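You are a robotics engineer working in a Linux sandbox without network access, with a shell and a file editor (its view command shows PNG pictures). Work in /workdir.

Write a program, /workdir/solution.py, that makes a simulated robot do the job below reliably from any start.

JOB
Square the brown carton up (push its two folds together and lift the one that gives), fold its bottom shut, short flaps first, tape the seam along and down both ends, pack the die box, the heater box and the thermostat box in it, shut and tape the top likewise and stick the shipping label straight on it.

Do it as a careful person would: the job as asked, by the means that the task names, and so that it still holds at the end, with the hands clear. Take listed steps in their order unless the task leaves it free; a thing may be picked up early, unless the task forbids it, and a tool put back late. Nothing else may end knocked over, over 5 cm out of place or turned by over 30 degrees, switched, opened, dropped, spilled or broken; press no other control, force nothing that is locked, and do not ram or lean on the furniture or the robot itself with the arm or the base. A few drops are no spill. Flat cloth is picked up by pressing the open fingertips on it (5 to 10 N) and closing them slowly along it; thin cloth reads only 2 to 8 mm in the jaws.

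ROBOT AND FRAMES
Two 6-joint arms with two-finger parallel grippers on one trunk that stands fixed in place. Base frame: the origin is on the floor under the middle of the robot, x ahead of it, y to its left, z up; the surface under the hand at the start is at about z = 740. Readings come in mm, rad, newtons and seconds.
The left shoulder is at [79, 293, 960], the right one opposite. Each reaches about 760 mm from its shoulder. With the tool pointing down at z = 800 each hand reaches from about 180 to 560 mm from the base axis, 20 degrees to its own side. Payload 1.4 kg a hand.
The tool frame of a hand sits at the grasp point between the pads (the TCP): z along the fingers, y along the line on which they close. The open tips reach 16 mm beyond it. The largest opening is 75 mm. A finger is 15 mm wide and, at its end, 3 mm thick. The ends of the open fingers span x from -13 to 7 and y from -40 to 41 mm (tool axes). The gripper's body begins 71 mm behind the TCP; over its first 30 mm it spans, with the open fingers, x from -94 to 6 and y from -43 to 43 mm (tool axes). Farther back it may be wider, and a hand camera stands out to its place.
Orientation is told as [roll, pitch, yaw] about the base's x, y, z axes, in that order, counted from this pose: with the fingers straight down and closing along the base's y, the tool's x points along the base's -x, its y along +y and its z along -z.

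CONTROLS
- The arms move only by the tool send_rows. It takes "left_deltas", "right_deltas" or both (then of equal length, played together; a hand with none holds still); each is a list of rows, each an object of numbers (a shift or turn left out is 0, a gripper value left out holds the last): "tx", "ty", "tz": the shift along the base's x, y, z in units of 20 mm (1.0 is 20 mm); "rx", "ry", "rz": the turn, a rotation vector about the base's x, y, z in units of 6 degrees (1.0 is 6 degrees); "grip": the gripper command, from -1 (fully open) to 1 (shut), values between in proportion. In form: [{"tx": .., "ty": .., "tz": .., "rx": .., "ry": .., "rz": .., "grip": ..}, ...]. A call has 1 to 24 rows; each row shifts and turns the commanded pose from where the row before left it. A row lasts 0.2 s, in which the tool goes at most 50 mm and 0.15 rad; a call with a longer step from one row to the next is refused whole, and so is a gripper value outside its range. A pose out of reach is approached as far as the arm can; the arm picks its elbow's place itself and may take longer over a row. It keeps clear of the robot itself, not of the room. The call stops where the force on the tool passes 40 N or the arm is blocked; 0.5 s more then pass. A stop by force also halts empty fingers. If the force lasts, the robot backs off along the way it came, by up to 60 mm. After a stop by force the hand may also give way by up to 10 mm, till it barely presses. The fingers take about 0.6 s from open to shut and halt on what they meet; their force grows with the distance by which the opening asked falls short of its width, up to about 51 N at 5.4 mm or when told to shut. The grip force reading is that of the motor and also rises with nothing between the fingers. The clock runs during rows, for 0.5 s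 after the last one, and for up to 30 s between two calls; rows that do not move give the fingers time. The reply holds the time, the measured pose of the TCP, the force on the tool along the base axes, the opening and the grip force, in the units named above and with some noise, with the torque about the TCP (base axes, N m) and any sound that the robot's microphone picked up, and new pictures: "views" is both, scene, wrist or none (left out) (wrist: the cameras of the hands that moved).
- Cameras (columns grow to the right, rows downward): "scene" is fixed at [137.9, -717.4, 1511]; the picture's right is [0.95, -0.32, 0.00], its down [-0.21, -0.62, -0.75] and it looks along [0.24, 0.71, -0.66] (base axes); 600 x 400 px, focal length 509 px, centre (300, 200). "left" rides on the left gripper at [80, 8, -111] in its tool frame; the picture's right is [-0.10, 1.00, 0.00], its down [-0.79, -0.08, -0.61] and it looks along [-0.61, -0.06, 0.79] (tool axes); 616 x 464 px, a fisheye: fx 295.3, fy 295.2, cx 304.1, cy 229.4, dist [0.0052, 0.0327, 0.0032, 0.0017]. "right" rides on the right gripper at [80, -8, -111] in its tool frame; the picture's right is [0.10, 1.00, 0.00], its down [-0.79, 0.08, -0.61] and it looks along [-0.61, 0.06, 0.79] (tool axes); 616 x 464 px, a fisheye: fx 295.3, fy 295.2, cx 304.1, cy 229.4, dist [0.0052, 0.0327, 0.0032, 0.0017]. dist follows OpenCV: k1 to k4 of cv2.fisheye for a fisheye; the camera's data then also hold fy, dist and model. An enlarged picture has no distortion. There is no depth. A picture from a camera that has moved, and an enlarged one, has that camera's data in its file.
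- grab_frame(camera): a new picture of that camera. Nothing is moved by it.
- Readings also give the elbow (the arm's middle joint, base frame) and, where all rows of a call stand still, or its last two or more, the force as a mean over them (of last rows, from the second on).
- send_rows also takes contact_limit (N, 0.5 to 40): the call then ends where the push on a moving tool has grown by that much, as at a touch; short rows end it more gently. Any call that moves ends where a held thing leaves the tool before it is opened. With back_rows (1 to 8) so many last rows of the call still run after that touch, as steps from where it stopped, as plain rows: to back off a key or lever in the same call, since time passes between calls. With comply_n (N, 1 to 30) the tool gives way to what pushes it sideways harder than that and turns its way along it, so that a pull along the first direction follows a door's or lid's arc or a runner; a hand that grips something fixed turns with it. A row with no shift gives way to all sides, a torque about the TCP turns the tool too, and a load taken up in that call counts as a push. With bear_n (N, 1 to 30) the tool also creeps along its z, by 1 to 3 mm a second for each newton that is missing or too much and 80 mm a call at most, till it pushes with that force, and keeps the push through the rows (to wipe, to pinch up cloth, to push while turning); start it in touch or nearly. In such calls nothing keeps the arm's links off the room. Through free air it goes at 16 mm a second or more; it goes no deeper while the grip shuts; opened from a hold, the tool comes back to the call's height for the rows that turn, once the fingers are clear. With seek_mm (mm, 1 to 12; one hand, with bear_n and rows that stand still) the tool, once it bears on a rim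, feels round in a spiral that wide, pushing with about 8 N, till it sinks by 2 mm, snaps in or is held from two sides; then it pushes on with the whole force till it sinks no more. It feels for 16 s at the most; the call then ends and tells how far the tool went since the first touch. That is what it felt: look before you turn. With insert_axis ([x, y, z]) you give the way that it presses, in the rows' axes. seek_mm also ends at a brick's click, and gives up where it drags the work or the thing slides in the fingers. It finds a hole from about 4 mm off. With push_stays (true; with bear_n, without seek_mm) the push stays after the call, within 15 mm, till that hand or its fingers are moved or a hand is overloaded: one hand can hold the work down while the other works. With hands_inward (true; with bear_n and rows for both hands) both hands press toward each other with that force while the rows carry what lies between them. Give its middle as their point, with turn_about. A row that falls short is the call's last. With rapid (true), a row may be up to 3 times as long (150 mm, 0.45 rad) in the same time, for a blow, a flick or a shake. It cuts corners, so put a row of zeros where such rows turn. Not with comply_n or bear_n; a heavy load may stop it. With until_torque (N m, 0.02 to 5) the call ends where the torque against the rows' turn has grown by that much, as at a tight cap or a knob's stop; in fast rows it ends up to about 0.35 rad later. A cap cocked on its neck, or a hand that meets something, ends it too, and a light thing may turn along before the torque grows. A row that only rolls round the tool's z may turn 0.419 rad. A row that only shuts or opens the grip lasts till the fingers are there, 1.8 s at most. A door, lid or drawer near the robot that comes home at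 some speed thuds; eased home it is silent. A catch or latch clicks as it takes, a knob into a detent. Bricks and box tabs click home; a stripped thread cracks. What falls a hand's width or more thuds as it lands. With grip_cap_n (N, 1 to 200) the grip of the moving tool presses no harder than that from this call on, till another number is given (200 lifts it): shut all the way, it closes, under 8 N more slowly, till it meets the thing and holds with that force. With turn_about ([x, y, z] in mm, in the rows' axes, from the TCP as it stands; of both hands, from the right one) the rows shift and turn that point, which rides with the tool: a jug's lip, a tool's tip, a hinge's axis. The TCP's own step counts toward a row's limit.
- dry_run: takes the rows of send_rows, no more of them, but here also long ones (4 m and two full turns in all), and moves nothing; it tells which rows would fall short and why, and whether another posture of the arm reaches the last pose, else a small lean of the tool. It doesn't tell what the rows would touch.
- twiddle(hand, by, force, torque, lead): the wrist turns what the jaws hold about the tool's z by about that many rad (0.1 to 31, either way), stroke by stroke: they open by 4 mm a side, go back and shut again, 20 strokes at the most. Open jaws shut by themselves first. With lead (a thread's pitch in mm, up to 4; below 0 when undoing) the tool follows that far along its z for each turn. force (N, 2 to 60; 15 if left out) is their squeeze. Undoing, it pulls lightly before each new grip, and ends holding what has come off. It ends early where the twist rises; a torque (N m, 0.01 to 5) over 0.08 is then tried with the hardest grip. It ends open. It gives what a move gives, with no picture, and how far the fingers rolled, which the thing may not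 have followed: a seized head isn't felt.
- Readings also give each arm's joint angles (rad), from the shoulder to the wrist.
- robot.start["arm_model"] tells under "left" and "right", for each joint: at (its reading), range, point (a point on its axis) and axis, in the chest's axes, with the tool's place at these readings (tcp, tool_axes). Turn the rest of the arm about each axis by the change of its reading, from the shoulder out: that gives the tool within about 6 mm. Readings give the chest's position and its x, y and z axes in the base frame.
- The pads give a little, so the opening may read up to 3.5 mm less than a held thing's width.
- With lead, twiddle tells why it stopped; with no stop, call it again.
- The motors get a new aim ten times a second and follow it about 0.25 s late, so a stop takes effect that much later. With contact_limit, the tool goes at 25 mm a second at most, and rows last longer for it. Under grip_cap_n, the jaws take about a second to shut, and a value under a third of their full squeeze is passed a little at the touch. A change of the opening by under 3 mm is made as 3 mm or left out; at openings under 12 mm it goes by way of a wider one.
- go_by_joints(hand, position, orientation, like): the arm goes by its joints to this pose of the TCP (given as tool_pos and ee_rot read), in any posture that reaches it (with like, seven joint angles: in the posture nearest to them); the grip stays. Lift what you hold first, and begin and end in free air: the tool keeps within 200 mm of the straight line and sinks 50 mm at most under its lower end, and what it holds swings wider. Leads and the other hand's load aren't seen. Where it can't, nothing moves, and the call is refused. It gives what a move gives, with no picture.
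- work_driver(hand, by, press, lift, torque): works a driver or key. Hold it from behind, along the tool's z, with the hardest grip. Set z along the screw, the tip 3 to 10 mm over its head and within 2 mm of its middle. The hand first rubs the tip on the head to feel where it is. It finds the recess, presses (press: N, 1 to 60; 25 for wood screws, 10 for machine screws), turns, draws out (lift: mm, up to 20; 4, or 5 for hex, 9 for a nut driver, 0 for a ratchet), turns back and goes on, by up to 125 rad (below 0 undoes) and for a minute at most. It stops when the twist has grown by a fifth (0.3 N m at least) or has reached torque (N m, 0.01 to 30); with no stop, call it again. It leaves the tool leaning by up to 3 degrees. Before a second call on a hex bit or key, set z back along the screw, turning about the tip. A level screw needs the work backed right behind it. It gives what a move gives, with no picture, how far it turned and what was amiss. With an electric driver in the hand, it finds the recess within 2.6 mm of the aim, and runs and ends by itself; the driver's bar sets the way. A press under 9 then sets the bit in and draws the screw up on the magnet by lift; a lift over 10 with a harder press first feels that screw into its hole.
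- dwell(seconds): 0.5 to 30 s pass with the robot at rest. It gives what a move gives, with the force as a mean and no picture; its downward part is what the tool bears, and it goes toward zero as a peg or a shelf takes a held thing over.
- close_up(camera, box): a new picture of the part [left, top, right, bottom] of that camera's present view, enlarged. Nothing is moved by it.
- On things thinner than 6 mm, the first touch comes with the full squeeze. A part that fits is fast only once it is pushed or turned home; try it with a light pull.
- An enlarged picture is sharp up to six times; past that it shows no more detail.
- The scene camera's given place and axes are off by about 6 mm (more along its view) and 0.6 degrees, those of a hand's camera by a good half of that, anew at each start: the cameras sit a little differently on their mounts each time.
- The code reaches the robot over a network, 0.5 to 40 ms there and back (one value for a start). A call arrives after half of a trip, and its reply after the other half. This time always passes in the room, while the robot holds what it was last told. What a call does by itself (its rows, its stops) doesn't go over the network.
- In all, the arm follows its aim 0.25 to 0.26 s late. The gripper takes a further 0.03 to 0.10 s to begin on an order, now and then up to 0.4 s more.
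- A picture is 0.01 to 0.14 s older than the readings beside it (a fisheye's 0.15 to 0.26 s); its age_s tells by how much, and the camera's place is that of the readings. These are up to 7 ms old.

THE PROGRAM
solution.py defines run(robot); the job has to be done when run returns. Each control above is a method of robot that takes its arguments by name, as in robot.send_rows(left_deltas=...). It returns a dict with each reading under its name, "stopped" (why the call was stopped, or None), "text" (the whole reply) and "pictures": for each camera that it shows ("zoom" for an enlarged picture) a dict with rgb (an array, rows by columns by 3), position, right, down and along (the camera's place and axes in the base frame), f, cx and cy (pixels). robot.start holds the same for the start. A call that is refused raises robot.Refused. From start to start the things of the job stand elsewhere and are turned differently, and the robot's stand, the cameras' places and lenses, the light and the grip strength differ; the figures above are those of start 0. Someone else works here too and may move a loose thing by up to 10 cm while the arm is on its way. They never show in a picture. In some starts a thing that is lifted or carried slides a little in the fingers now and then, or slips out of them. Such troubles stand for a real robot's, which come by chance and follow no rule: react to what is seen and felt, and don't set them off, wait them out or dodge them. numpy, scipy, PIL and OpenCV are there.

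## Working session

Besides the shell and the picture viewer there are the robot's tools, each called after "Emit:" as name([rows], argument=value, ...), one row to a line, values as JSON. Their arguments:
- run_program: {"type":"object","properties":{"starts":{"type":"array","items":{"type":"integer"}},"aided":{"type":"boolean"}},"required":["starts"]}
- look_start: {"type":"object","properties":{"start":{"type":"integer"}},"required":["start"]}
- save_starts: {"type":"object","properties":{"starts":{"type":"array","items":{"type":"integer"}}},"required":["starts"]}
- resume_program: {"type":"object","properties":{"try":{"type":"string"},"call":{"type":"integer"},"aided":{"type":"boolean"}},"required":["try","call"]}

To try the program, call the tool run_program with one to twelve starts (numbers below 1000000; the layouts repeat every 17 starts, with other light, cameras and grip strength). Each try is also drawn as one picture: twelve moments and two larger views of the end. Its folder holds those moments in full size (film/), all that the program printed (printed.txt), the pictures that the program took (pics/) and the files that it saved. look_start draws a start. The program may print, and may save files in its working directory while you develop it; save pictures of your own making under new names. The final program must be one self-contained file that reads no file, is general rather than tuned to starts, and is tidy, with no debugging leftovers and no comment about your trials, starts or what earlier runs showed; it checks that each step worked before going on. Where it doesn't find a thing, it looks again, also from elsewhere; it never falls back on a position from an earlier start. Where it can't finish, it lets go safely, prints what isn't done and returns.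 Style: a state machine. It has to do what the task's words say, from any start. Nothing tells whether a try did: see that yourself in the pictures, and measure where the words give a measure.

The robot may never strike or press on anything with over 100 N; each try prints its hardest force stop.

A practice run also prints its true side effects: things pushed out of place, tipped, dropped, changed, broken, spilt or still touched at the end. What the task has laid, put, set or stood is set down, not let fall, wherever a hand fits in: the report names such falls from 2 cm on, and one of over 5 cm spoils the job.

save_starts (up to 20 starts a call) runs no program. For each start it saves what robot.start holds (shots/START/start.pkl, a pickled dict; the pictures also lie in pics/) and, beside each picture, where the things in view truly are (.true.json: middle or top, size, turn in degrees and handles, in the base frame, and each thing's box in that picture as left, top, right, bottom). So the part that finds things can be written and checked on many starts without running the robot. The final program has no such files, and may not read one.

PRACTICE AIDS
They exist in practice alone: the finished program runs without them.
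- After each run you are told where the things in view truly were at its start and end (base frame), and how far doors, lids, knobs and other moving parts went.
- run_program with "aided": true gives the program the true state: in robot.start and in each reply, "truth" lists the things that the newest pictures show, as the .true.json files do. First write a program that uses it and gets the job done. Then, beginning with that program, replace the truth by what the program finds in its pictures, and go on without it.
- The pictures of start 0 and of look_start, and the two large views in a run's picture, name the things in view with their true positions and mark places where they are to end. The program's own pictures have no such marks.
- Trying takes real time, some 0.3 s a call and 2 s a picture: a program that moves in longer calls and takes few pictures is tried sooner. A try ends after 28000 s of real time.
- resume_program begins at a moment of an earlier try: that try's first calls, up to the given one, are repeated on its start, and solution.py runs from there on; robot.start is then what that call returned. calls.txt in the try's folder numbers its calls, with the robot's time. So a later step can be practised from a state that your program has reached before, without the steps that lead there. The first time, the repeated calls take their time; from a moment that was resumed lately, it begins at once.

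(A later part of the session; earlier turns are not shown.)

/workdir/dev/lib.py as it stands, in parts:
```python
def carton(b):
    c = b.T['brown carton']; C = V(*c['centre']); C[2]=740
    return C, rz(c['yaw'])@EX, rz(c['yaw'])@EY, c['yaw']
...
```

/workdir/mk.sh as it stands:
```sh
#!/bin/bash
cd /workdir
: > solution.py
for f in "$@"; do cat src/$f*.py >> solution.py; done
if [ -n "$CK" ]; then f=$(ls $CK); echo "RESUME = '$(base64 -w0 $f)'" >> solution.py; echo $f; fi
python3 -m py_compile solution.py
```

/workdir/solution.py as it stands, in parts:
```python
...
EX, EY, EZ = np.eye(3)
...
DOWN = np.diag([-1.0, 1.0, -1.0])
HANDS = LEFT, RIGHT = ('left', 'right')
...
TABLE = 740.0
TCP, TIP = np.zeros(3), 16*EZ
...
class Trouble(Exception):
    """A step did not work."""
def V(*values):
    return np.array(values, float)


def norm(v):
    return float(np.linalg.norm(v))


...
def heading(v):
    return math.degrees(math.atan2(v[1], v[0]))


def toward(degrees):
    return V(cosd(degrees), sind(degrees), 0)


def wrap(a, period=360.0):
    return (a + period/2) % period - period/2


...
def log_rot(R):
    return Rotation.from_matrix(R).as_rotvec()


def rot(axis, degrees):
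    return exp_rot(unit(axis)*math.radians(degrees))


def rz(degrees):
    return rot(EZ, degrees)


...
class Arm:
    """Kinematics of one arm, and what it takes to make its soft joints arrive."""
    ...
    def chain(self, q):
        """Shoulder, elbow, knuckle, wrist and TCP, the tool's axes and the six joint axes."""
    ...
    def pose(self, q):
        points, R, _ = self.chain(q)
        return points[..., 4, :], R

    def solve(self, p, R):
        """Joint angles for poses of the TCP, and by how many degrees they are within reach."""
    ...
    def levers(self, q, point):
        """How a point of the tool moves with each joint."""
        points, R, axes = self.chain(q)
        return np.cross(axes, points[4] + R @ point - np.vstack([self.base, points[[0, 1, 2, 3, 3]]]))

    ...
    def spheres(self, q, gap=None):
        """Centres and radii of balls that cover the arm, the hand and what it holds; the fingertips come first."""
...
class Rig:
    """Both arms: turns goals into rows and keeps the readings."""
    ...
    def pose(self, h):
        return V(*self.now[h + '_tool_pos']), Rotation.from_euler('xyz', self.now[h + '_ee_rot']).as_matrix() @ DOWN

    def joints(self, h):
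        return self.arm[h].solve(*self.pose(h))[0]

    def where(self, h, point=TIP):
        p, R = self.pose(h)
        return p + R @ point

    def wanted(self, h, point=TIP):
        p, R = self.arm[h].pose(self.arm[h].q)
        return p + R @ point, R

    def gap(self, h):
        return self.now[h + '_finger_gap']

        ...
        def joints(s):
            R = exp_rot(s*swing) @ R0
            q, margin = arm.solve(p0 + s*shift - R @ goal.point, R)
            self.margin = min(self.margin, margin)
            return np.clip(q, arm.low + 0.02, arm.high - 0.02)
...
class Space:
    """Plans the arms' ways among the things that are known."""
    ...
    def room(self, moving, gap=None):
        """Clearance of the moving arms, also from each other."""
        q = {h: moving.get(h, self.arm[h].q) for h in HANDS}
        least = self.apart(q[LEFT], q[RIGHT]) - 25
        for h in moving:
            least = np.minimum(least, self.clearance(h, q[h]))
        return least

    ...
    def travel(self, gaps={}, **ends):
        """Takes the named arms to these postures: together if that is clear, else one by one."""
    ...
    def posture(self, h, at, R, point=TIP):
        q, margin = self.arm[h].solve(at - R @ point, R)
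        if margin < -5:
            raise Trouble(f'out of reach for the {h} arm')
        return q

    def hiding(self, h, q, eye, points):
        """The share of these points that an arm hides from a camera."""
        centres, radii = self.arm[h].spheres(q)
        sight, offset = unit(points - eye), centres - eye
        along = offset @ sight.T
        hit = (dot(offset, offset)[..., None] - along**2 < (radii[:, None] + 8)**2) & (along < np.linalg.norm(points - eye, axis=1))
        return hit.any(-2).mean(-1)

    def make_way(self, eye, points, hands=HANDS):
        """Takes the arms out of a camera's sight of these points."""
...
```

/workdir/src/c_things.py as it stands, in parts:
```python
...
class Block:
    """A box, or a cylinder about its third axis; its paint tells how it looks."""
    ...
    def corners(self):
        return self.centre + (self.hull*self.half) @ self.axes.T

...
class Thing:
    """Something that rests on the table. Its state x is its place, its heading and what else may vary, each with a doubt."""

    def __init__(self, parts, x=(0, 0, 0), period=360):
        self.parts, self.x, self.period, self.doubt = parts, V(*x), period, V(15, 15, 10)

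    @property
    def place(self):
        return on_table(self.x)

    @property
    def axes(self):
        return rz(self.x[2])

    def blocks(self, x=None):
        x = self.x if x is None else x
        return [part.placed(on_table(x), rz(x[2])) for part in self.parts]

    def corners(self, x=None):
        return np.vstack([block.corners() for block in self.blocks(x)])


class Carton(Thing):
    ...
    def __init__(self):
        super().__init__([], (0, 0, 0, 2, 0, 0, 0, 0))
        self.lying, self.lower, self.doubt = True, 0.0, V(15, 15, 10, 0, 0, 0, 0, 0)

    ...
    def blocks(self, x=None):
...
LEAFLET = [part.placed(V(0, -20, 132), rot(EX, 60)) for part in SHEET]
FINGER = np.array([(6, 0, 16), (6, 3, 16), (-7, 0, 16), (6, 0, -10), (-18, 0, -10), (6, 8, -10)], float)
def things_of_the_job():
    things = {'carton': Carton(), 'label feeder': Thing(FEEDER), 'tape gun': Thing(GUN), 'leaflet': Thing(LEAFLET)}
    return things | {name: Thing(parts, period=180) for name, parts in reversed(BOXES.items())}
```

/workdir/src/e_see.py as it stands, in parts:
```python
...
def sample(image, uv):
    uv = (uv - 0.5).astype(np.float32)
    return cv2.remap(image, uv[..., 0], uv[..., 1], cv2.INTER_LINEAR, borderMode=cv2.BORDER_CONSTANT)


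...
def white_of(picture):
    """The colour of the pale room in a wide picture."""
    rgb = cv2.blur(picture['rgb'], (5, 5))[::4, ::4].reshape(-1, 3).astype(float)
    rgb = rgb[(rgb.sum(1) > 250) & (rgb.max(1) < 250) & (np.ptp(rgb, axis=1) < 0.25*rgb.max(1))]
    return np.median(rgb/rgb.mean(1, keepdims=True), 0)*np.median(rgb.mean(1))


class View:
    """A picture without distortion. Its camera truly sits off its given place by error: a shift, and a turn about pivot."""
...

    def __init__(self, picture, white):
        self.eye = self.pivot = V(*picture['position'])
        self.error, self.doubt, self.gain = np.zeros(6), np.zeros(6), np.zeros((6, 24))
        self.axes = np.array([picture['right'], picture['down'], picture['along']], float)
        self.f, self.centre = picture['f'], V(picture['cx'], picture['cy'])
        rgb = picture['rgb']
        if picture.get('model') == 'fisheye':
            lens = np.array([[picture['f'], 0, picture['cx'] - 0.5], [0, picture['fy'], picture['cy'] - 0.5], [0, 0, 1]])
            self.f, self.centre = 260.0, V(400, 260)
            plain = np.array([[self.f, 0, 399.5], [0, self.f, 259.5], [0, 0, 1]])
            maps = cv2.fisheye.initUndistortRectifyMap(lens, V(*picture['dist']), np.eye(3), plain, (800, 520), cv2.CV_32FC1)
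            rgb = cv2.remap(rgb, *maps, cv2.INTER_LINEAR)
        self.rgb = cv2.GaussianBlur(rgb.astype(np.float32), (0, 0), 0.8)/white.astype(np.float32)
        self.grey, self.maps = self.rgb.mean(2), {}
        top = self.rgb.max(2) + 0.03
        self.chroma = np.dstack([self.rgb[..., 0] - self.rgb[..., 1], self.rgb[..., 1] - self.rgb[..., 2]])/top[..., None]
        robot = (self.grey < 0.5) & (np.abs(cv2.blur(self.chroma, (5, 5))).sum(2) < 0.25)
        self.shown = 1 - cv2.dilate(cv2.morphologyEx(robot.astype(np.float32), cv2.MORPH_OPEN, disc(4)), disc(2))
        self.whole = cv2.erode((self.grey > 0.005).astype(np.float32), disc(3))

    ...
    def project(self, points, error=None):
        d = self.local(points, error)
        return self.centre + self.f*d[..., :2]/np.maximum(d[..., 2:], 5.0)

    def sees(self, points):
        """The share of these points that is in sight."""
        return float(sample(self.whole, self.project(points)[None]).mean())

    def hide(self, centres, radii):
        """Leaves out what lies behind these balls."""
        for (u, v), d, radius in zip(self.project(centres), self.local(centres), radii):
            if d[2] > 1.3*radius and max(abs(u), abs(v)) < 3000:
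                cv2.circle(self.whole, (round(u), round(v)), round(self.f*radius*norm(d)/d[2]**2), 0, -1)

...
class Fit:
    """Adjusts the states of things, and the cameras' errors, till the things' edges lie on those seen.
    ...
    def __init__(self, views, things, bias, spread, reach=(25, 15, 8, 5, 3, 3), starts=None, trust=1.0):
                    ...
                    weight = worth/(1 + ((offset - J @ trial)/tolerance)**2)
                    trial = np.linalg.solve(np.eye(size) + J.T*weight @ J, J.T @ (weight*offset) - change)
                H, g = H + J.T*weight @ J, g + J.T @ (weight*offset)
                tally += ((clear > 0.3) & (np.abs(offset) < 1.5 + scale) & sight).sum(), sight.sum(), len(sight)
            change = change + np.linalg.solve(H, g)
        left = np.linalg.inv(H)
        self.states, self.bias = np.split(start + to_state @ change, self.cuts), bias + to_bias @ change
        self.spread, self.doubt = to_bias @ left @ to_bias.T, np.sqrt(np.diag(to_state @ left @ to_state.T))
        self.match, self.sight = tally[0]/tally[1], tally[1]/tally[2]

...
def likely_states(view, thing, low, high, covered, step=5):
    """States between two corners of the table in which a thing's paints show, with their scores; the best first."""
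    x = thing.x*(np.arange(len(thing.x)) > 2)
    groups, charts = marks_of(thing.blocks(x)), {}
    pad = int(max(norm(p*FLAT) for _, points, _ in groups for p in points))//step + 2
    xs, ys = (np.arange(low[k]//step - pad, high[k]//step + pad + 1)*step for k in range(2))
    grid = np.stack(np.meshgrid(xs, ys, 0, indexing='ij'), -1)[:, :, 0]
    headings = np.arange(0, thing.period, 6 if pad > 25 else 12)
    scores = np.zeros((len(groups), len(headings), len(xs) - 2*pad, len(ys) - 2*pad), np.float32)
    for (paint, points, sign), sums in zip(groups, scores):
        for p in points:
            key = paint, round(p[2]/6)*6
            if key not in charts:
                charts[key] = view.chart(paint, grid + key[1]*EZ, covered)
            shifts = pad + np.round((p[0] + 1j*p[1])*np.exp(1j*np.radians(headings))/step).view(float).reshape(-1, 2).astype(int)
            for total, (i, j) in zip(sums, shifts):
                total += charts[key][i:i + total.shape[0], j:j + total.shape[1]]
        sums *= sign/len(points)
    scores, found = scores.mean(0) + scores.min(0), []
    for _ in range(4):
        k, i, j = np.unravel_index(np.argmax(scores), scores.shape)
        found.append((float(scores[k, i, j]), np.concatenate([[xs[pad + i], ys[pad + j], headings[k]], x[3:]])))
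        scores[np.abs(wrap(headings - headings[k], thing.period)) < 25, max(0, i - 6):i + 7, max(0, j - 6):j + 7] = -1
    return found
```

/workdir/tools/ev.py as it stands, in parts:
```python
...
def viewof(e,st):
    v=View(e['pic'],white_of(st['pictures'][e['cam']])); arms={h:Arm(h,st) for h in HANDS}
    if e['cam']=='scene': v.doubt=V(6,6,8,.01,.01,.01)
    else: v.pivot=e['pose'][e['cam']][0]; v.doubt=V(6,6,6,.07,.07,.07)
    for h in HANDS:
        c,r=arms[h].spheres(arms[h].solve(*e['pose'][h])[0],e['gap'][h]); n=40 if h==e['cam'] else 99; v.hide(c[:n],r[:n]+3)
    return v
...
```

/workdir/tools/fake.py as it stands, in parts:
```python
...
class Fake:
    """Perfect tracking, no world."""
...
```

```bash
cd /workdir; cat > src/f_sight.py <<'E'
class Sight:
    """The cameras. They find the things, and their own errors and those of the arms.

    bias: the scene camera's shift and turn, then for each arm its joints' offsets, its shift and that of its camera."""
    REGION = V(150, -700), V(900, 480)
    FIRST = {LEFT: 6, RIGHT: 18}

    def __init__(self, rig, space):
        self.rig, self.space, self.things = rig, space, things_of_the_job()
        self.white = {camera: white_of(picture) for camera, picture in rig.now['pictures'].items()}
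        root = np.diag([6, 6, 8, 0.01, 0.01, 0.01] + 2*[0.01, 0.012, 0.012, 0.05, 0.035, 0.035, 4, 4, 3, 4, 3, 5])
        for h, k in self.FIRST.items():
            root[k + 6:k + 9, k:k + 6] = -rig.arm[h].levers(rig.joints(h), TCP).T @ root[k:k + 6, k:k + 6]
        self.bias, self.spread = np.zeros(len(root)), root @ root.T
        self.views = [self.view(camera, rig.now['pictures'][camera], True) for camera in ('scene', *HANDS)]
        self.wide = self.views[0]

    def view(self, camera, picture, check_mount=False):
        view = View(picture, self.white[camera], len(self.bias))
        if camera == 'scene':
            view.gain[:, :6] = np.eye(6)
        else:
            arm, q, k = self.rig.nominal[camera], self.rig.joints(camera), self.FIRST[camera]
            view.pivot, R = arm.pose(q)
            view.gain[:3, k + 9:k + 12] = R
            if check_mount:
                self.check_mount(view, R, self.rig.gap(camera))
            view.gain[:, k:k + 9] = np.block([[arm.levers(q, TCP).T, np.eye(3)], [arm.chain(q)[2].T, np.zeros((3, 3))]])
            view.doubt = V(1.3, 1.3, 1.3, 0.006, 0.006, 0.006)
        view.error = view.gain @ self.bias
        for h in HANDS:
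            centres, radii = self.rig.arm[h].spheres(self.rig.joints(h))
            shown = slice(Arm.FINGERS if h == camera else None)
            view.hide(centres[shown], radii[shown] + 3)
        return view

    def check_mount(self, view, R, gap):
        """Learns how a hand's camera sits from where it shows the open fingers."""
        fingers = Thing([Block(view.pivot + R @ (side*gap/2*EY) - TABLE*EZ, (2, 2*side, 2), 'dark', R, FINGER) for side in (-1, 1)])
        fingers.doubt, view.doubt = np.zeros(3), V(0.5, 0.5, 0.5, 0, 0, 0)
        fit = Fit([view], [fingers], self.bias, self.spread, (10, 6, 3, 2, 1.5))
        if fit.match > 0.55:
            self.learn(fit)

    def take(self, camera, points=None, check_mount=False):
        """A new picture; of the scene camera, enlarged round these points."""
        if camera == 'scene' and points is not None:
            uv, size = self.wide.project(points, self.bias[:6]), V(*self.wide.grey.shape[::-1])
            half = np.clip(((np.ptp(uv, axis=0) + 70)/size).max(), 0.25, 1)*size/2
            middle = np.clip((uv.min(0) + uv.max(0))/2, half, size - half)
            if half[0] < 0.42*size[0]:
                box = [round(v) for v in (*middle - half, *middle + half)]
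                return self.view(camera, self.rig.call('close_up', camera=camera, box=box)['pictures']['zoom'])
        return self.view(camera, self.rig.call('grab_frame', camera=camera)['pictures'][camera], check_mount)

    def learn(self, fit):
        self.bias, self.spread = fit.bias, fit.spread
        for h, k in self.FIRST.items():
            self.rig.arm[h].offset, self.rig.arm[h].shift = fit.bias[k:k + 6], fit.bias[k + 6:k + 9]

    def search(self, view, name, low, high):
        """Seeks a thing between two corners of the table, and notes where it is."""
        thing, best = self.things[name], 0
        view.error = view.gain @ self.bias
        starts = likely_states(view, thing, low, high, self.space.blocks([name]))
        starts = [(state, score) for state, score in starts if score > 0.25] + [(thing.x, 0.6)]*(name in self.space.things)
        for state, score in starts:
            if thing.doubt.any():
                fit = Fit([view], [thing], self.bias, self.spread, (14, 8, 5, 3, 3), [state])
                state, score = fit.states[0], (fit.match + 0.2*(score + fit.sight))*(fit.match > 0.72 and fit.sight > thing.enough)
            if score > max(best, 0.45):
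                best, thing.x, self.space.things[name] = score, state, thing
        view.error = view.gain @ self.bias
        return best > 0

    def calibrate(self, views, reach, trust):
        """Fits all the known things at once, and learns from that."""
        things = [thing for thing in self.space.things.values() if thing.doubt.any()]
        if things:
            fit = Fit(views, things, self.bias, self.spread, reach, trust=trust)
            if fit.match > 0.7 and fit.matched > 25:
                self.learn(fit)
                for thing, state in zip(things, fit.states):
                    thing.x = state
                return True
        return False

    def gather(self, view):
        """Learns from a view, and seeks in it what is still missing."""
        if view.doubt.any() and not self.calibrate([view], (35, 25, 15, 8, 5, 3), 5):
            return
        self.views.append(view)
        found = [self.search(view, name, *self.REGION) for name in self.things if name not in self.space.things]
        if any(found) and not view.doubt.any():
            self.calibrate([view], (8, 5, 3, 3), 1)

    def survey(self):
        """Finds all the things, from the scene camera and from postures of the hands all over the table."""
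        first, self.views = self.views, []
        self.gather(first[0])
        table = np.array([(x, y, TABLE) for x in (250, 400, 550) for y in range(-450, 301, 150)])
        self.space.make_way(self.wide.eye, table)
        self.gather(self.take('scene'))
        for view in first[1:]:
            self.gather(view)
        looks = [((400, 200, 890, 0, 10), (330, -170, 860, 30, 0)), ((380, -10, 860, 30, 10), (400, -450, 890, 0, 10)),
                 ((440, -60, 870, 20, 35), (330, -400, 860, -20, 20)), ((300, 220, 900, -10, 0), (400, -230, 860, 25, 30)),
                 ((480, 220, 900, 0, 35), (480, -480, 920, 0, 30)), ((260, 100, 930, 10, -5), (280, -520, 920, -10, 0))]
        for k, look in enumerate(looks):
            if k < 4 or len(self.space.things) < len(self.things):
                self.space.travel(**{h: self.space.posture(h, V(x, y, z), rot(EX, -roll*self.rig.arm[h].side) @ rot(EY, -pitch) @ DOWN)
                                     for h, (x, y, z, roll, pitch) in zip(HANDS, look)})
                for h in HANDS:
                    self.gather(self.take(h, check_mount=True))
        missing = [name for name in self.things if name not in self.space.things and name != 'leaflet']
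        if missing:
            raise Trouble(f"can't find the {' and the '.join(missing)}")
        self.spread = 9*self.spread
        if not self.calibrate(self.views, (6, 4, 3, 3), 1):
            raise Trouble("the pictures don't agree")
        self.turn_by_slots(self.things['carton'])

    def turn_by_slots(self, carton):
        """The flat carton's heading runs from its short upper panel to its long one; the slots lie between them."""
        def darkness(side):
            lines = np.array([[(side*(u - 30), side*v, 10) for v in (*range(-112, -60, 6), *range(64, 116, 6))] for u in range(-8, 9)])
            total = 0
            for view in self.views:
                uv = view.project(carton.place + lines @ carton.axes.T)
                shade = (np.log(sample(view.grey, uv) + 0.05)*sample(view.whole, uv).min(0)).sum(1)
                total += np.median(shade) - shade.min()
            return total
        carton.x[2] = wrap(carton.x[2] + 180*(darkness(-1) > darkness(1)))

    def peek(self, h, target, side):
        """Points a hand's camera at a place, from one side or the other."""
        arm = self.rig.arm[h]
        poses = [rz(heading(target - arm.base) + turn) @ rot(EX, roll) @ rot(EY, -pitch) @ DOWN
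                 for pitch in (5, 20, 35, 50) for roll in (0, 20*side) for turn in (0, 35*side)]
        q, margin = (np.array(part) for part in zip(*(arm.solve(target - far*R[:, 2], R) for far in (170, 230) for R in poses)))
        worth = np.minimum(np.minimum(margin, self.space.room({h: q})), 20) - 0.1*np.arange(len(q))
        if worth.max() > 0:
            self.space.travel(**{h: q[np.argmax(worth)]})
        return worth.max() > 0

    def glances(self, points, camera, free):
        """Ever more laborious views of these points; only the free hands are moved for them."""
        if camera:
            yield self.take(camera)
        uv = self.wide.project(points, self.bias[:6])
        if ((uv > 0) & (uv < self.wide.grey.shape[::-1])).all(1).mean() > 0.6:
            if sum(self.space.hiding(h, self.rig.joints(h), self.wide.eye, points) for h in HANDS) < 0.3 or not free:
                yield self.take('scene', points)
            if free:
                self.space.make_way(self.wide.eye, points, free)
                yield self.take('scene', points)
        middle = points.mean(0)
        for h in sorted(free, key=lambda h: norm(middle - self.rig.arm[h].base)):
            for side in (1, -1):
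                if self.peek(h, middle, side):
                    yield self.take(h)
        yield self.take('scene')

    def locate(self, name, camera=None, free=HANDS):
        """Finds a thing again; this hand's camera is tried first. Returns how far it lay from where it was believed."""
        thing = self.things[name]
        before = thing.corners()
        for view in self.glances(before, camera, free):
            if self.search(view, name, thing.x[:2] - 150, thing.x[:2] + 150):
                self.last = view
                return float(np.linalg.norm(thing.corners() - before, axis=1).max())
        raise Trouble(f"can't find the {name}")


E
python3 - <<'E'
p='/workdir/src/e_see.py'; s=open(p).read()
s=s.replace("def __init__(self, picture, white):","def __init__(self, picture, white, unknowns):").replace("np.zeros((6, 24))","np.zeros((6, unknowns))")
s=s.replace("self.match, self.sight = tally[0]/tally[1], tally[1]/tally[2]","self.matched, self.match, self.sight = tally[0], tally[0]/tally[1], tally[1]/tally[2]")
s=s.replace("headings = np.arange(0, thing.period, 6 if pad > 25 else 12)","headings = thing.x[2] + np.arange(-thing.period/2, thing.period/2, 6 if pad > 25 else 12)")
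s=s.replace("found.append((float(scores[k, i, j]), np.concatenate([[xs[pad + i], ys[pad + j], headings[k]], x[3:]])))","found.append((np.concatenate([[xs[pad + i], ys[pad + j], headings[k]], x[3:]]), float(scores[k, i, j])))")
a=s.index("    def sees(self"); b=s.index("    def hide(self"); s=s[:a]+s[b:]
open(p,'w').write(s)
p='/workdir/src/c_things.py'; s=open(p).read()
s=s.replace('''    """Something that rests on the table. Its state x is its place, its heading and what else may vary, each with a doubt."""

    def __init__(self, parts, x=(0, 0, 0), period=360):
        self.parts, self.x, self.period, self.doubt = parts, V(*x), period, V(15, 15, 10)
''','''    """Something that rests on the table. Its state x is its place, its heading and what else may vary, each with a doubt.

    It looks the same after a turn by period; enough is the share of its edges that a picture has to show."""

    def __init__(self, parts, period=360, enough=0.5, doubt=(15, 15, 10)):
        self.parts, self.period, self.enough, self.doubt, self.x = parts, period, enough, V(*doubt), np.zeros(len(doubt))
''')
s=s.replace('''        super().__init__([], (0, 0, 0, 2, 0, 0, 0, 0))
        self.lying, self.lower, self.doubt = True, 0.0, V(15, 15, 10, 0, 0, 0, 0, 0)''','''        super().__init__([], 180, 0.4, (15, 15, 10, 0, 0, 0, 0, 0))
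        self.lying, self.lower, self.x[3] = True, 0.0, 2.0''')
s=s.replace("'leaflet': Thing(LEAFLET)}","'leaflet': Thing(LEAFLET, doubt=(0, 0, 0))}").replace("Thing(parts, period=180)","Thing(parts, 180, 0.65)")
open(p,'w').write(s)
p='/workdir/tools/ev.py'; s=open(p).read()
s=s.replace("white_of(st['pictures'][e['cam']]))","white_of(st['pictures'][e['cam']]),24)")
open(p,'w').write(s)
E
cat > src/dev.py <<'E'
np.set_printoptions(precision=1, suppress=True, linewidth=200)
import pickle, base64, time, zlib
NAMES={'tape gun':'red tape gun','label feeder':'shipping label'}
class DevRig(Rig):
    def __init__(s, robot):
        s.T = {}; s.newest = []; s.n = 0; s.log = []
        s.note(robot.start); Rig.__init__(s, robot)
    def note(s, r):
        if r.get('truth'):
            s.newest = r['truth']
            for t in r['truth']: s.T[t['name'].replace('brown carton ', '')] = t
    def call(s, name, **kw):
        s.n += 1
        r = Rig.call(s, name, **kw); s.note(r)
        extra = [l for l in r['text'].split('\n') if l and not l.startswith(('left_','right_','clock','chest','left joints','right joints','truth','stops so far'))]
        if extra and name=='send_rows': print(f'[{s.n}] TEXT', extra)
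        return r
    def move(s, **kw):
        Rig.move(s, **kw)
        if s.margin < -8: print(f'[{s.n}] IK MARGIN {s.margin:.0f}')
    def show(s, tag='', hands=HANDS):
        o = f"[{s.n}] {tag} t={s.now['clock']:.0f}"
        for h in hands:
            p, R = s.pose(h); pc, Rc = s.wanted(h)
            o += f" | {h[0]} {s.where(h)} e{s.where(h)-pc} r{np.degrees(norm(log_rot(R@Rc.T))):.1f} F{V(*s.now[h+'_contact_force']).round()} g{s.gap(h):.1f}"
        print(o)
E
cat > src/survey.py <<'E'
def run(robot):
    b=DevRig(robot); sp=Space(b); S=Sight(b,sp); t0=time.process_time()
    try: S.survey()
    except Trouble as e: print('TROUBLE',e)
    o=f"t={b.now['clock']:.0f} cpu={time.process_time()-t0:.0f} views={len(S.views)}"
    for n,t in sp.things.items():
        k=b.T.get(NAMES.get(n,n)); y=None
        if n=='carton': yaw=b.T['inside']['yaw']; y=V(*(V(*b.T['back wall']['centre'])-70*toward(yaw))[:2],yaw)
        elif k: y=V(*k['centre'][:2],k['yaw'])
        o+=f" {n[:4]}"+(f"{V(*(t.x-y if n!='carton' else t.x[:3]-y)[:2],wrap(t.x[2]-y[2],360 if n=='carton' else t.period))}" if y is not None else f"?{t.x}")
    print(o); print('sc',S.bias[:3],np.degrees(S.bias[3:6]),[(np.degrees(S.bias[k:k+6]),S.bias[k+6:k+12]) for k in (6,18)])
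    pickle.dump(dict(T=b.T,x={n:t.x for n,t in sp.things.items()},bias=S.bias),open('log.pkl','wb'))
E
./mk.sh a_ b_ c_ d_ e_ f_ dev survey && cat > /tmp/a.py <<'E'
exec(open('/workdir/solution.py').read()); exec(open('/workdir/tools/fake.py').read())
f=Fake(3); b=DevRig(f); sp=Space(b); S=Sight(b,sp)
try: S.survey()
except Trouble as e: print(e)
print(f.now['clock'],f.calls,list(sp.things))
E
python3 /tmp/a.py
```

```text
12.100000000000001 5 ['label feeder', 'tape gun', 'leaflet', 'die box', 'thermostat box', 'heater box', 'carton']
```

Emit:
run_program(starts=[1,3,4,5], aided=true)

```text
start 1: the program ran to its end; ended at 17 s after 14 calls; force stops 0; side effects: none; picture: runs/060_start1/film.png
truly, at the start (base frame, mm): die box middle [400.0, 52.0, 760.0], turned 10.0 degrees; brown carton inside top [439.0, -148.0, 813.0], turned -108.0 degrees; heater box middle [386.0, 271.0, 758.0], turned 19.0 degrees; thermostat box middle [522.0, 66.0, 759.0], turned 10.0 degrees; shipping label middle [509.0, 266.0, 815.0], turned -96.0 degrees; brown carton left bottom flap middle [412.0, -108.0, 748.0], turned to 0.0 degrees (shut 90.0, open 0.0); brown carton front bottom flap middle [399.0, -135.0, 742.0], turned to 0.0 degrees (shut 90.0, open 0.0); brown carton back bottom flap middle [356.0, -268.0, 751.0], turned to 0.0 degrees (shut 90.0, open 0.0); brown carton left wall middle [491.0, -133.0, 748.0], turned to 2.0 degrees (shut 90.0, open 0.0); brown carton back wall middle [438.0, -295.0, 751.0], turned to 178.0 degrees (shut 90.0, open 0.0); label feeder middle [535.0, 263.0, 777.0], turned -96.0 degrees; brown carton left top flap middle [569.0, -159.0, 748.0], turned to 0.0 degrees (shut 90.0, open 0.0); brown carton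 front top flap middle [563.0, -189.0, 742.0], turned to 0.0 degrees (shut 90.0, open 0.0); brown carton back top flap middle [520.0, -322.0, 751.0], turned to 0.0 degrees (shut 90.0, open 0.0)
truly, at the end (base frame, mm): brown carton middle [481.0, -162.0, 742.0], turned -108.0 degrees; die box middle [400.0, 52.0, 760.0], turned 10.0 degrees; brown carton inside top [439.0, -148.0, 813.0], turned -108.0 degrees; heater box middle [386.0, 271.0, 758.0], turned 19.0 degrees; thermostat box middle [522.0, 66.0, 759.0], turned 10.0 degrees; shipping label middle [509.0, 266.0, 815.0], turned -96.0 degrees; brown carton back bottom flap middle [356.0, -268.0, 751.0], turned to 0.0 degrees (shut 90.0, open 0.0); brown carton right bottom flap middle [350.0, -298.0, 744.0], turned to -0.0 degrees (shut 90.0, open 0.0); brown carton back wall middle [438.0, -295.0, 751.0], turned to 178.0 degrees (shut 90.0, open 0.0); brown carton front bottom flap middle [399.0, -135.0, 742.0], turned to 0.0 degrees (shut 90.0, open 0.0); brown carton left bottom flap middle [412.0, -108.0, 748.0], turned to 0.0 degrees (shut 90.0, open 0.0); brown carton left wall middle [491.0, -133.0, 748.0], turned to 2.0 degrees (shut 90.0, open 0.0); brown carton back top flap middle [520.0, -322.0, 751.0], turned to 0.0 degrees (shut 90.0, open 0.0); brown carton front top flap middle [563.0, -189.0, 742.0], turned to 0.0 degrees (shut 90.0, open 0.0); brown carton left top flap middle [569.0, -159.0, 748.0], turned to 0.0 degrees (shut 90.0, open 0.0); label feeder middle [535.0, 263.0, 777.0], turned -96.0 degrees
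truly, parts that move: brown carton left bottom flap turns from 90 (shut) to 0 (open) degrees: 0 at the start, 0 to 0 on the way, 0 at the end; brown carton front bottom flap turns from 90 (shut) to 0 (open) degrees: 0 at the start, 0 to 0 on the way, 0 at the end; brown carton back bottom flap turns from 90 (shut) to 0 (open) degrees: 0 at the start, 0 to 0 on the way, 0 at the end; brown carton left wall turns from 90 (shut) to 0 (open) degrees: 2 at the start, 2 to 2 on the way, 2 at the end; brown carton back wall turns from 90 (shut) to 0 (open) degrees: 178 at the start, 178 to 178 on the way, 178 at the end; brown carton left top flap turns from 90 (shut) to 0 (open) degrees: 0 at the start, 0 to 0 on the way, 0 at the end; brown carton front top flap turns from 90 (shut) to 0 (open) degrees: 0 at the start, 0 to 0 on the way, 0 at the end; brown carton back top flap turns from 90 (shut) to 0 (open) degrees: 0 at the start, 0 to 0 on the way, 0 at the end
t=17 cpu=7 views=11 cart[7.4 1.9 1.5] labe[ 6.6 11.3  0.4] tape[12.3  1.8  1. ] leaf?[ 860. -190.  -90.] ther[9.1 8.5 3.3] die [7.7 8.  1.1] heat[ 4.7 10.2  0.8]
sc [ 22.8 -25.8   0.2] [1.2 1.6 0.5] [(array([ 0. ,  2.5, -4. ,  2.5,  2.7, -0.2]), array([-2.4,  4. , -0.7,  4.2,  0.2, -5.2])), (array([-0.1,  1.1,  0.5, -5.4, -1.1, -1.7]), array([-9.2, -0.6, 12.3, -0.4, -2. ,  4.3]))]

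start 3: the program ran to its end; ended at 20 s after 14 calls; force stops 0; side effects: none; picture: runs/060_start3/film.png
truly, at the start (base frame, mm): brown carton middle [361.0, -120.0, 742.0], turned -126.0 degrees; die box middle [385.0, 81.0, 760.0], turned -60.0 degrees; brown carton inside top [324.0, -94.0, 813.0], turned -126.0 degrees; heater box middle [283.0, 313.0, 758.0], turned -129.0 degrees; thermostat box middle [363.0, 203.0, 759.0], turned -85.0 degrees; shipping label middle [493.0, 151.0, 815.0], turned -90.0 degrees; brown carton left bottom flap middle [311.0, -48.0, 748.0], turned to 0.0 degrees (shut 90.0, open 0.0); brown carton left wall middle [378.0, -96.0, 748.0], turned to 2.0 degrees (shut 90.0, open 0.0); brown carton front bottom flap middle [290.0, -70.0, 742.0], turned to 0.0 degrees (shut 90.0, open 0.0); brown carton back wall middle [279.0, -234.0, 751.0], turned to 178.0 degrees (shut 90.0, open 0.0); brown carton back bottom flap middle [209.0, -184.0, 751.0], turned to 0.0 degrees (shut 90.0, open 0.0); brown carton left top flap middle [445.0, -144.0, 748.0], turned to 0.0 degrees (shut 90.0, open 0.0); label feeder middle [519.0, 151.0, 777.0], turned -90.0 degrees; brown carton front top flap middle [431.0, -171.0, 742.0], turned to 0.0 degrees (shut 90.0, open 0.0); brown carton back top flap middle [349.0, -284.0, 751.0], turned to 0.0 degrees (shut 90.0, open 0.0); red tape gun middle [440.0, -452.0, 769.0], turned -2.0 degrees
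truly, at the end (base frame, mm): brown carton middle [361.0, -120.0, 742.0], turned -126.0 degrees; die box middle [385.0, 81.0, 760.0], turned -60.0 degrees; brown carton inside top [324.0, -94.0, 813.0], turned -126.0 degrees; heater box middle [283.0, 313.0, 758.0], turned -129.0 degrees; thermostat box middle [363.0, 203.0, 759.0], turned -85.0 degrees; shipping label middle [493.0, 151.0, 815.0], turned -90.0 degrees; brown carton back top flap middle [349.0, -284.0, 751.0], turned to 0.0 degrees (shut 90.0, open 0.0); brown carton front top flap middle [431.0, -171.0, 742.0], turned to 0.0 degrees (shut 90.0, open 0.0); brown carton back wall middle [279.0, -234.0, 751.0], turned to 178.0 degrees (shut 90.0, open 0.0); brown carton left top flap middle [445.0, -144.0, 748.0], turned to 0.0 degrees (shut 90.0, open 0.0); brown carton left wall middle [378.0, -96.0, 748.0], turned to 2.0 degrees (shut 90.0, open 0.0); brown carton back bottom flap middle [209.0, -184.0, 751.0], turned to 0.0 degrees (shut 90.0, open 0.0); brown carton right bottom flap middle [195.0, -211.0, 744.0], turned to -0.0 degrees (shut 90.0, open 0.0); brown carton front bottom flap middle [290.0, -70.0, 742.0], turned to 0.0 degrees (shut 90.0, open 0.0); brown carton left bottom flap middle [311.0, -48.0, 748.0], turned to 0.0 degrees (shut 90.0, open 0.0); red tape gun middle [440.0, -452.0, 769.0], turned -2.0 degrees
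truly, parts that move: brown carton left bottom flap turns from 90 (shut) to 0 (open) degrees: 0 at the start, 0 to 0 on the way, 0 at the end; brown carton left wall turns from 90 (shut) to 0 (open) degrees: 2 at the start, 2 to 2 on the way, 2 at the end; brown carton front bottom flap turns from 90 (shut) to 0 (open) degrees: 0 at the start, 0 to 0 on the way, 0 at the end; brown carton back wall turns from 90 (shut) to 0 (open) degrees: 178 at the start, 178 to 178 on the way, 178 at the end; brown carton back bottom flap turns from 90 (shut) to 0 (open) degrees: 0 at the start, 0 to 0 on the way, 0 at the end; brown carton left top flap turns from 90 (shut) to 0 (open) degrees: 0 at the start, 0 to 0 on the way, 0 at the end; brown carton front top flap turns from 90 (shut) to 0 (open) degrees: 0 at the start, 0 to 0 on the way, 0 at the end; brown carton back top flap turns from 90 (shut) to 0 (open) degrees: 0 at the start, 0 to 0 on the way, 0 at the end
t=19 cpu=9 views=12 labe[2.9 3.2 0.5] tape[6.4 4.4 0.5] leaf?[ 600. -280.   96.] die [3.1 2.6 0.9] cart[4.2 1.5 1.8] ther[2.3 2.6 0.1] heat[0.3 1.9 0.5]
sc [ 8.9 -6.2 -0.1] [0.1 0.5 0.3] [(array([-0.5,  1.7, -0.8, -4.3,  0.4,  0.4]), array([-15.2,   0.2,   4.6,   4. ,   1.4, -10.3])), (array([0.1, 0.1, 1.9, 0.4, 0.2, 1.1]), array([15.4,  3.8,  8.6, -3.1,  0.1,  0.4]))]

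start 4: the program ran to its end; ended at 19 s after 14 calls; force stops 0; side effects: none; picture: runs/060_start4/film.png
truly, at the start (base frame, mm): brown carton middle [420.0, -60.0, 742.0], turned -78.0 degrees; die box middle [342.0, 129.0, 760.0], turned -169.0 degrees; brown carton inside top [377.0, -69.0, 813.0], turned -78.0 degrees; heater box middle [417.0, 368.0, 758.0], turned -17.0 degrees; thermostat box middle [333.0, 237.0, 759.0], turned 17.0 degrees; shipping label middle [516.0, 141.0, 815.0], turned -75.0 degrees; brown carton left bottom flap middle [334.0, -48.0, 748.0], turned to 0.0 degrees (shut 90.0, open 0.0); brown carton front bottom flap middle [336.0, -78.0, 742.0], turned to 0.0 degrees (shut 90.0, open 0.0); label feeder middle [541.0, 148.0, 777.0], turned -75.0 degrees; brown carton left wall middle [414.0, -31.0, 748.0], turned to 2.0 degrees (shut 90.0, open 0.0); brown carton back bottom flap middle [364.0, -215.0, 751.0], turned to 0.0 degrees (shut 90.0, open 0.0); brown carton left top flap middle [495.0, -14.0, 748.0], turned to 0.0 degrees (shut 90.0, open 0.0); brown carton back wall middle [449.0, -197.0, 751.0], turned to 178.0 degrees (shut 90.0, open 0.0); brown carton front top flap middle [505.0, -43.0, 742.0], turned to 0.0 degrees (shut 90.0, open 0.0); brown carton back top flap middle [533.0, -180.0, 751.0], turned to 0.0 degrees (shut 90.0, open 0.0); red tape gun middle [432.0, -400.0, 769.0], turned 32.0 degrees
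truly, at the end (base frame, mm): brown carton middle [420.0, -60.0, 742.0], turned -78.0 degrees; die box middle [342.0, 129.0, 760.0], turned -169.0 degrees; brown carton inside top [377.0, -69.0, 813.0], turned -78.0 degrees; heater box middle [417.0, 368.0, 758.0], turned -17.0 degrees; thermostat box middle [333.0, 237.0, 759.0], turned 17.0 degrees; shipping label middle [516.0, 141.0, 815.0], turned -75.0 degrees; brown carton back bottom flap middle [364.0, -215.0, 751.0], turned to 0.0 degrees (shut 90.0, open 0.0); brown carton back wall middle [449.0, -197.0, 751.0], turned to 178.0 degrees (shut 90.0, open 0.0); red tape gun middle [432.0, -400.0, 769.0], turned 32.0 degrees; brown carton back top flap middle [533.0, -180.0, 751.0], turned to 0.0 degrees (shut 90.0, open 0.0); brown carton front bottom flap middle [336.0, -78.0, 742.0], turned to 0.0 degrees (shut 90.0, open 0.0); brown carton left bottom flap middle [334.0, -48.0, 748.0], turned to 0.0 degrees (shut 90.0, open 0.0); brown carton left wall middle [414.0, -31.0, 748.0], turned to 2.0 degrees (shut 90.0, open 0.0); brown carton front top flap middle [505.0, -43.0, 742.0], turned to 0.0 degrees (shut 90.0, open 0.0); brown carton left top flap middle [495.0, -14.0, 748.0], turned to 0.0 degrees (shut 90.0, open 0.0); label feeder middle [541.0, 148.0, 777.0], turned -75.0 degrees
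truly, parts that move: brown carton left bottom flap turns from 90 (shut) to 0 (open) degrees: 0 at the start, 0 to 0 on the way, 0 at the end; brown carton front bottom flap turns from 90 (shut) to 0 (open) degrees: 0 at the start, 0 to 0 on the way, 0 at the end; brown carton left wall turns from 90 (shut) to 0 (open) degrees: 2 at the start, 2 to 2 on the way, 2 at the end; brown carton back bottom flap turns from 90 (shut) to 0 (open) degrees: 0 at the start, 0 to 0 on the way, 0 at the end; brown carton left top flap turns from 90 (shut) to 0 (open) degrees: 0 at the start, 0 to 0 on the way, 0 at the end; brown carton back wall turns from 90 (shut) to 0 (open) degrees: 178 at the start, 178 to 178 on the way, 178 at the end; brown carton front top flap turns from 90 (shut) to 0 (open) degrees: 0 at the start, 0 to 0 on the way, 0 at the end; brown carton back top flap turns from 90 (shut) to 0 (open) degrees: 0 at the start, 0 to 0 on the way, 0 at the end
t=19 cpu=7 views=12 cart[10.5 -5.2  0.4] labe[ 6.7 -1.7  0.5] tape[15.5 -5.3  0.4] leaf?[ 765. -120.  -90.] ther[ 5.6 -3.2  0.8] die [ 7.2 -4.1  0.6] heat[ 3.2 -1.7  0.2]
sc [ 26.9 -12.4  -0.6] [0.4 1.5 1.3] [(array([-1. ,  0.2, -0.9,  1.4, -1.8,  3.3]), array([11.1, -1.4, -7.9,  3.9, -0.3, -9.5])), (array([ 0.2, -0.5,  0.5, -3.7, -2.6,  2.1]), array([  0.8, -14.8,   1.1,  -2.1,   3.4,  -0.4]))]

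start 5: the program ran to its end; ended at 19 s after 14 calls; force stops 0; side effects: none; picture: runs/060_start5/film.png
truly, at the start (base frame, mm): brown carton middle [368.0, -143.0, 742.0], turned -84.0 degrees; die box middle [306.0, 45.0, 760.0], turned 86.0 degrees; brown carton inside top [323.0, -148.0, 813.0], turned -84.0 degrees; heater box middle [242.0, 207.0, 758.0], turned 63.0 degrees; thermostat box middle [463.0, 58.0, 759.0], turned -14.0 degrees; shipping label middle [462.0, 190.0, 815.0], turned -101.0 degrees; brown carton left bottom flap middle [282.0, -122.0, 748.0], turned to 0.0 degrees (shut 90.0, open 0.0); brown carton front bottom flap middle [282.0, -152.0, 742.0], turned to 0.0 degrees (shut 90.0, open 0.0); brown carton left wall middle [364.0, -113.0, 748.0], turned to 2.0 degrees (shut 90.0, open 0.0); label feeder middle [488.0, 185.0, 777.0], turned -101.0 degrees; brown carton back bottom flap middle [298.0, -291.0, 751.0], turned to 0.0 degrees (shut 90.0, open 0.0); brown carton left top flap middle [446.0, -103.0, 748.0], turned to 0.0 degrees (shut 90.0, open 0.0); brown carton back wall middle [384.0, -282.0, 751.0], turned to 178.0 degrees (shut 90.0, open 0.0); brown carton front top flap middle [454.0, -133.0, 742.0], turned to 0.0 degrees (shut 90.0, open 0.0); brown carton back top flap middle [469.0, -272.0, 751.0], turned to 0.0 degrees (shut 90.0, open 0.0)
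truly, at the end (base frame, mm): brown carton middle [368.0, -143.0, 742.0], turned -84.0 degrees; die box middle [306.0, 45.0, 760.0], turned 86.0 degrees; brown carton inside top [323.0, -148.0, 813.0], turned -84.0 degrees; heater box middle [242.0, 207.0, 758.0], turned 63.0 degrees; thermostat box middle [463.0, 58.0, 759.0], turned -14.0 degrees; shipping label middle [462.0, 190.0, 815.0], turned -101.0 degrees; brown carton back wall middle [384.0, -282.0, 751.0], turned to 178.0 degrees (shut 90.0, open 0.0); brown carton back top flap middle [469.0, -272.0, 751.0], turned to 0.0 degrees (shut 90.0, open 0.0); brown carton back bottom flap middle [298.0, -291.0, 751.0], turned to 0.0 degrees (shut 90.0, open 0.0); brown carton left wall middle [364.0, -113.0, 748.0], turned to 2.0 degrees (shut 90.0, open 0.0); brown carton front top flap middle [454.0, -133.0, 742.0], turned to 0.0 degrees (shut 90.0, open 0.0); brown carton front bottom flap middle [282.0, -152.0, 742.0], turned to 0.0 degrees (shut 90.0, open 0.0); brown carton left top flap middle [446.0, -103.0, 748.0], turned to 0.0 degrees (shut 90.0, open 0.0); brown carton left bottom flap middle [282.0, -122.0, 748.0], turned to 0.0 degrees (shut 90.0, open 0.0); label feeder middle [488.0, 185.0, 777.0], turned -101.0 degrees; red tape gun middle [408.0, -545.0, 769.0], turned 16.0 degrees
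truly, parts that move: brown carton left bottom flap turns from 90 (shut) to 0 (open) degrees: 0 at the start, 0 to 0 on the way, 0 at the end; brown carton front bottom flap turns from 90 (shut) to 0 (open) degrees: 0 at the start, 0 to 0 on the way, 0 at the end; brown carton left wall turns from 90 (shut) to 0 (open) degrees: 2 at the start, 2 to 2 on the way, 2 at the end; brown carton back bottom flap turns from 90 (shut) to 0 (open) degrees: 0 at the start, 0 to 0 on the way, 0 at the end; brown carton left top flap turns from 90 (shut) to 0 (open) degrees: 0 at the start, 0 to 0 on the way, 0 at the end; brown carton back wall turns from 90 (shut) to 0 (open) degrees: 178 at the start, 178 to 178 on the way, 178 at the end; brown carton front top flap turns from 90 (shut) to 0 (open) degrees: 0 at the start, 0 to 0 on the way, 0 at the end; brown carton back top flap turns from 90 (shut) to 0 (open) degrees: 0 at the start, 0 to 0 on the way, 0 at the end
t=18 cpu=8 views=12 cart[-3.7 -0.4  0. ] tape[-2.6 -3.2 -0. ] leaf?[ 585. -285.   96.] ther[ 0.   0.5 -0.2] die [-0.4  1.  -0.4] labe[-0.2  0.4 -0.1] heat[0.  1.8 0.2]
sc [17.2  9.8  9.3] [-0.5  1.2  0. ] [(array([ 1.2,  0.3, -1.2, -0.6,  3.5,  0. ]), array([ -1.8,  -0.3, -11.7,  -4.3,   1.4, -14.1])), (array([ 0.6,  0.7, -0.4,  3.6,  2.8, -1.9]), array([12.8,  4.1, -0.2, -0.1, -0.5, -2.6]))]
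```

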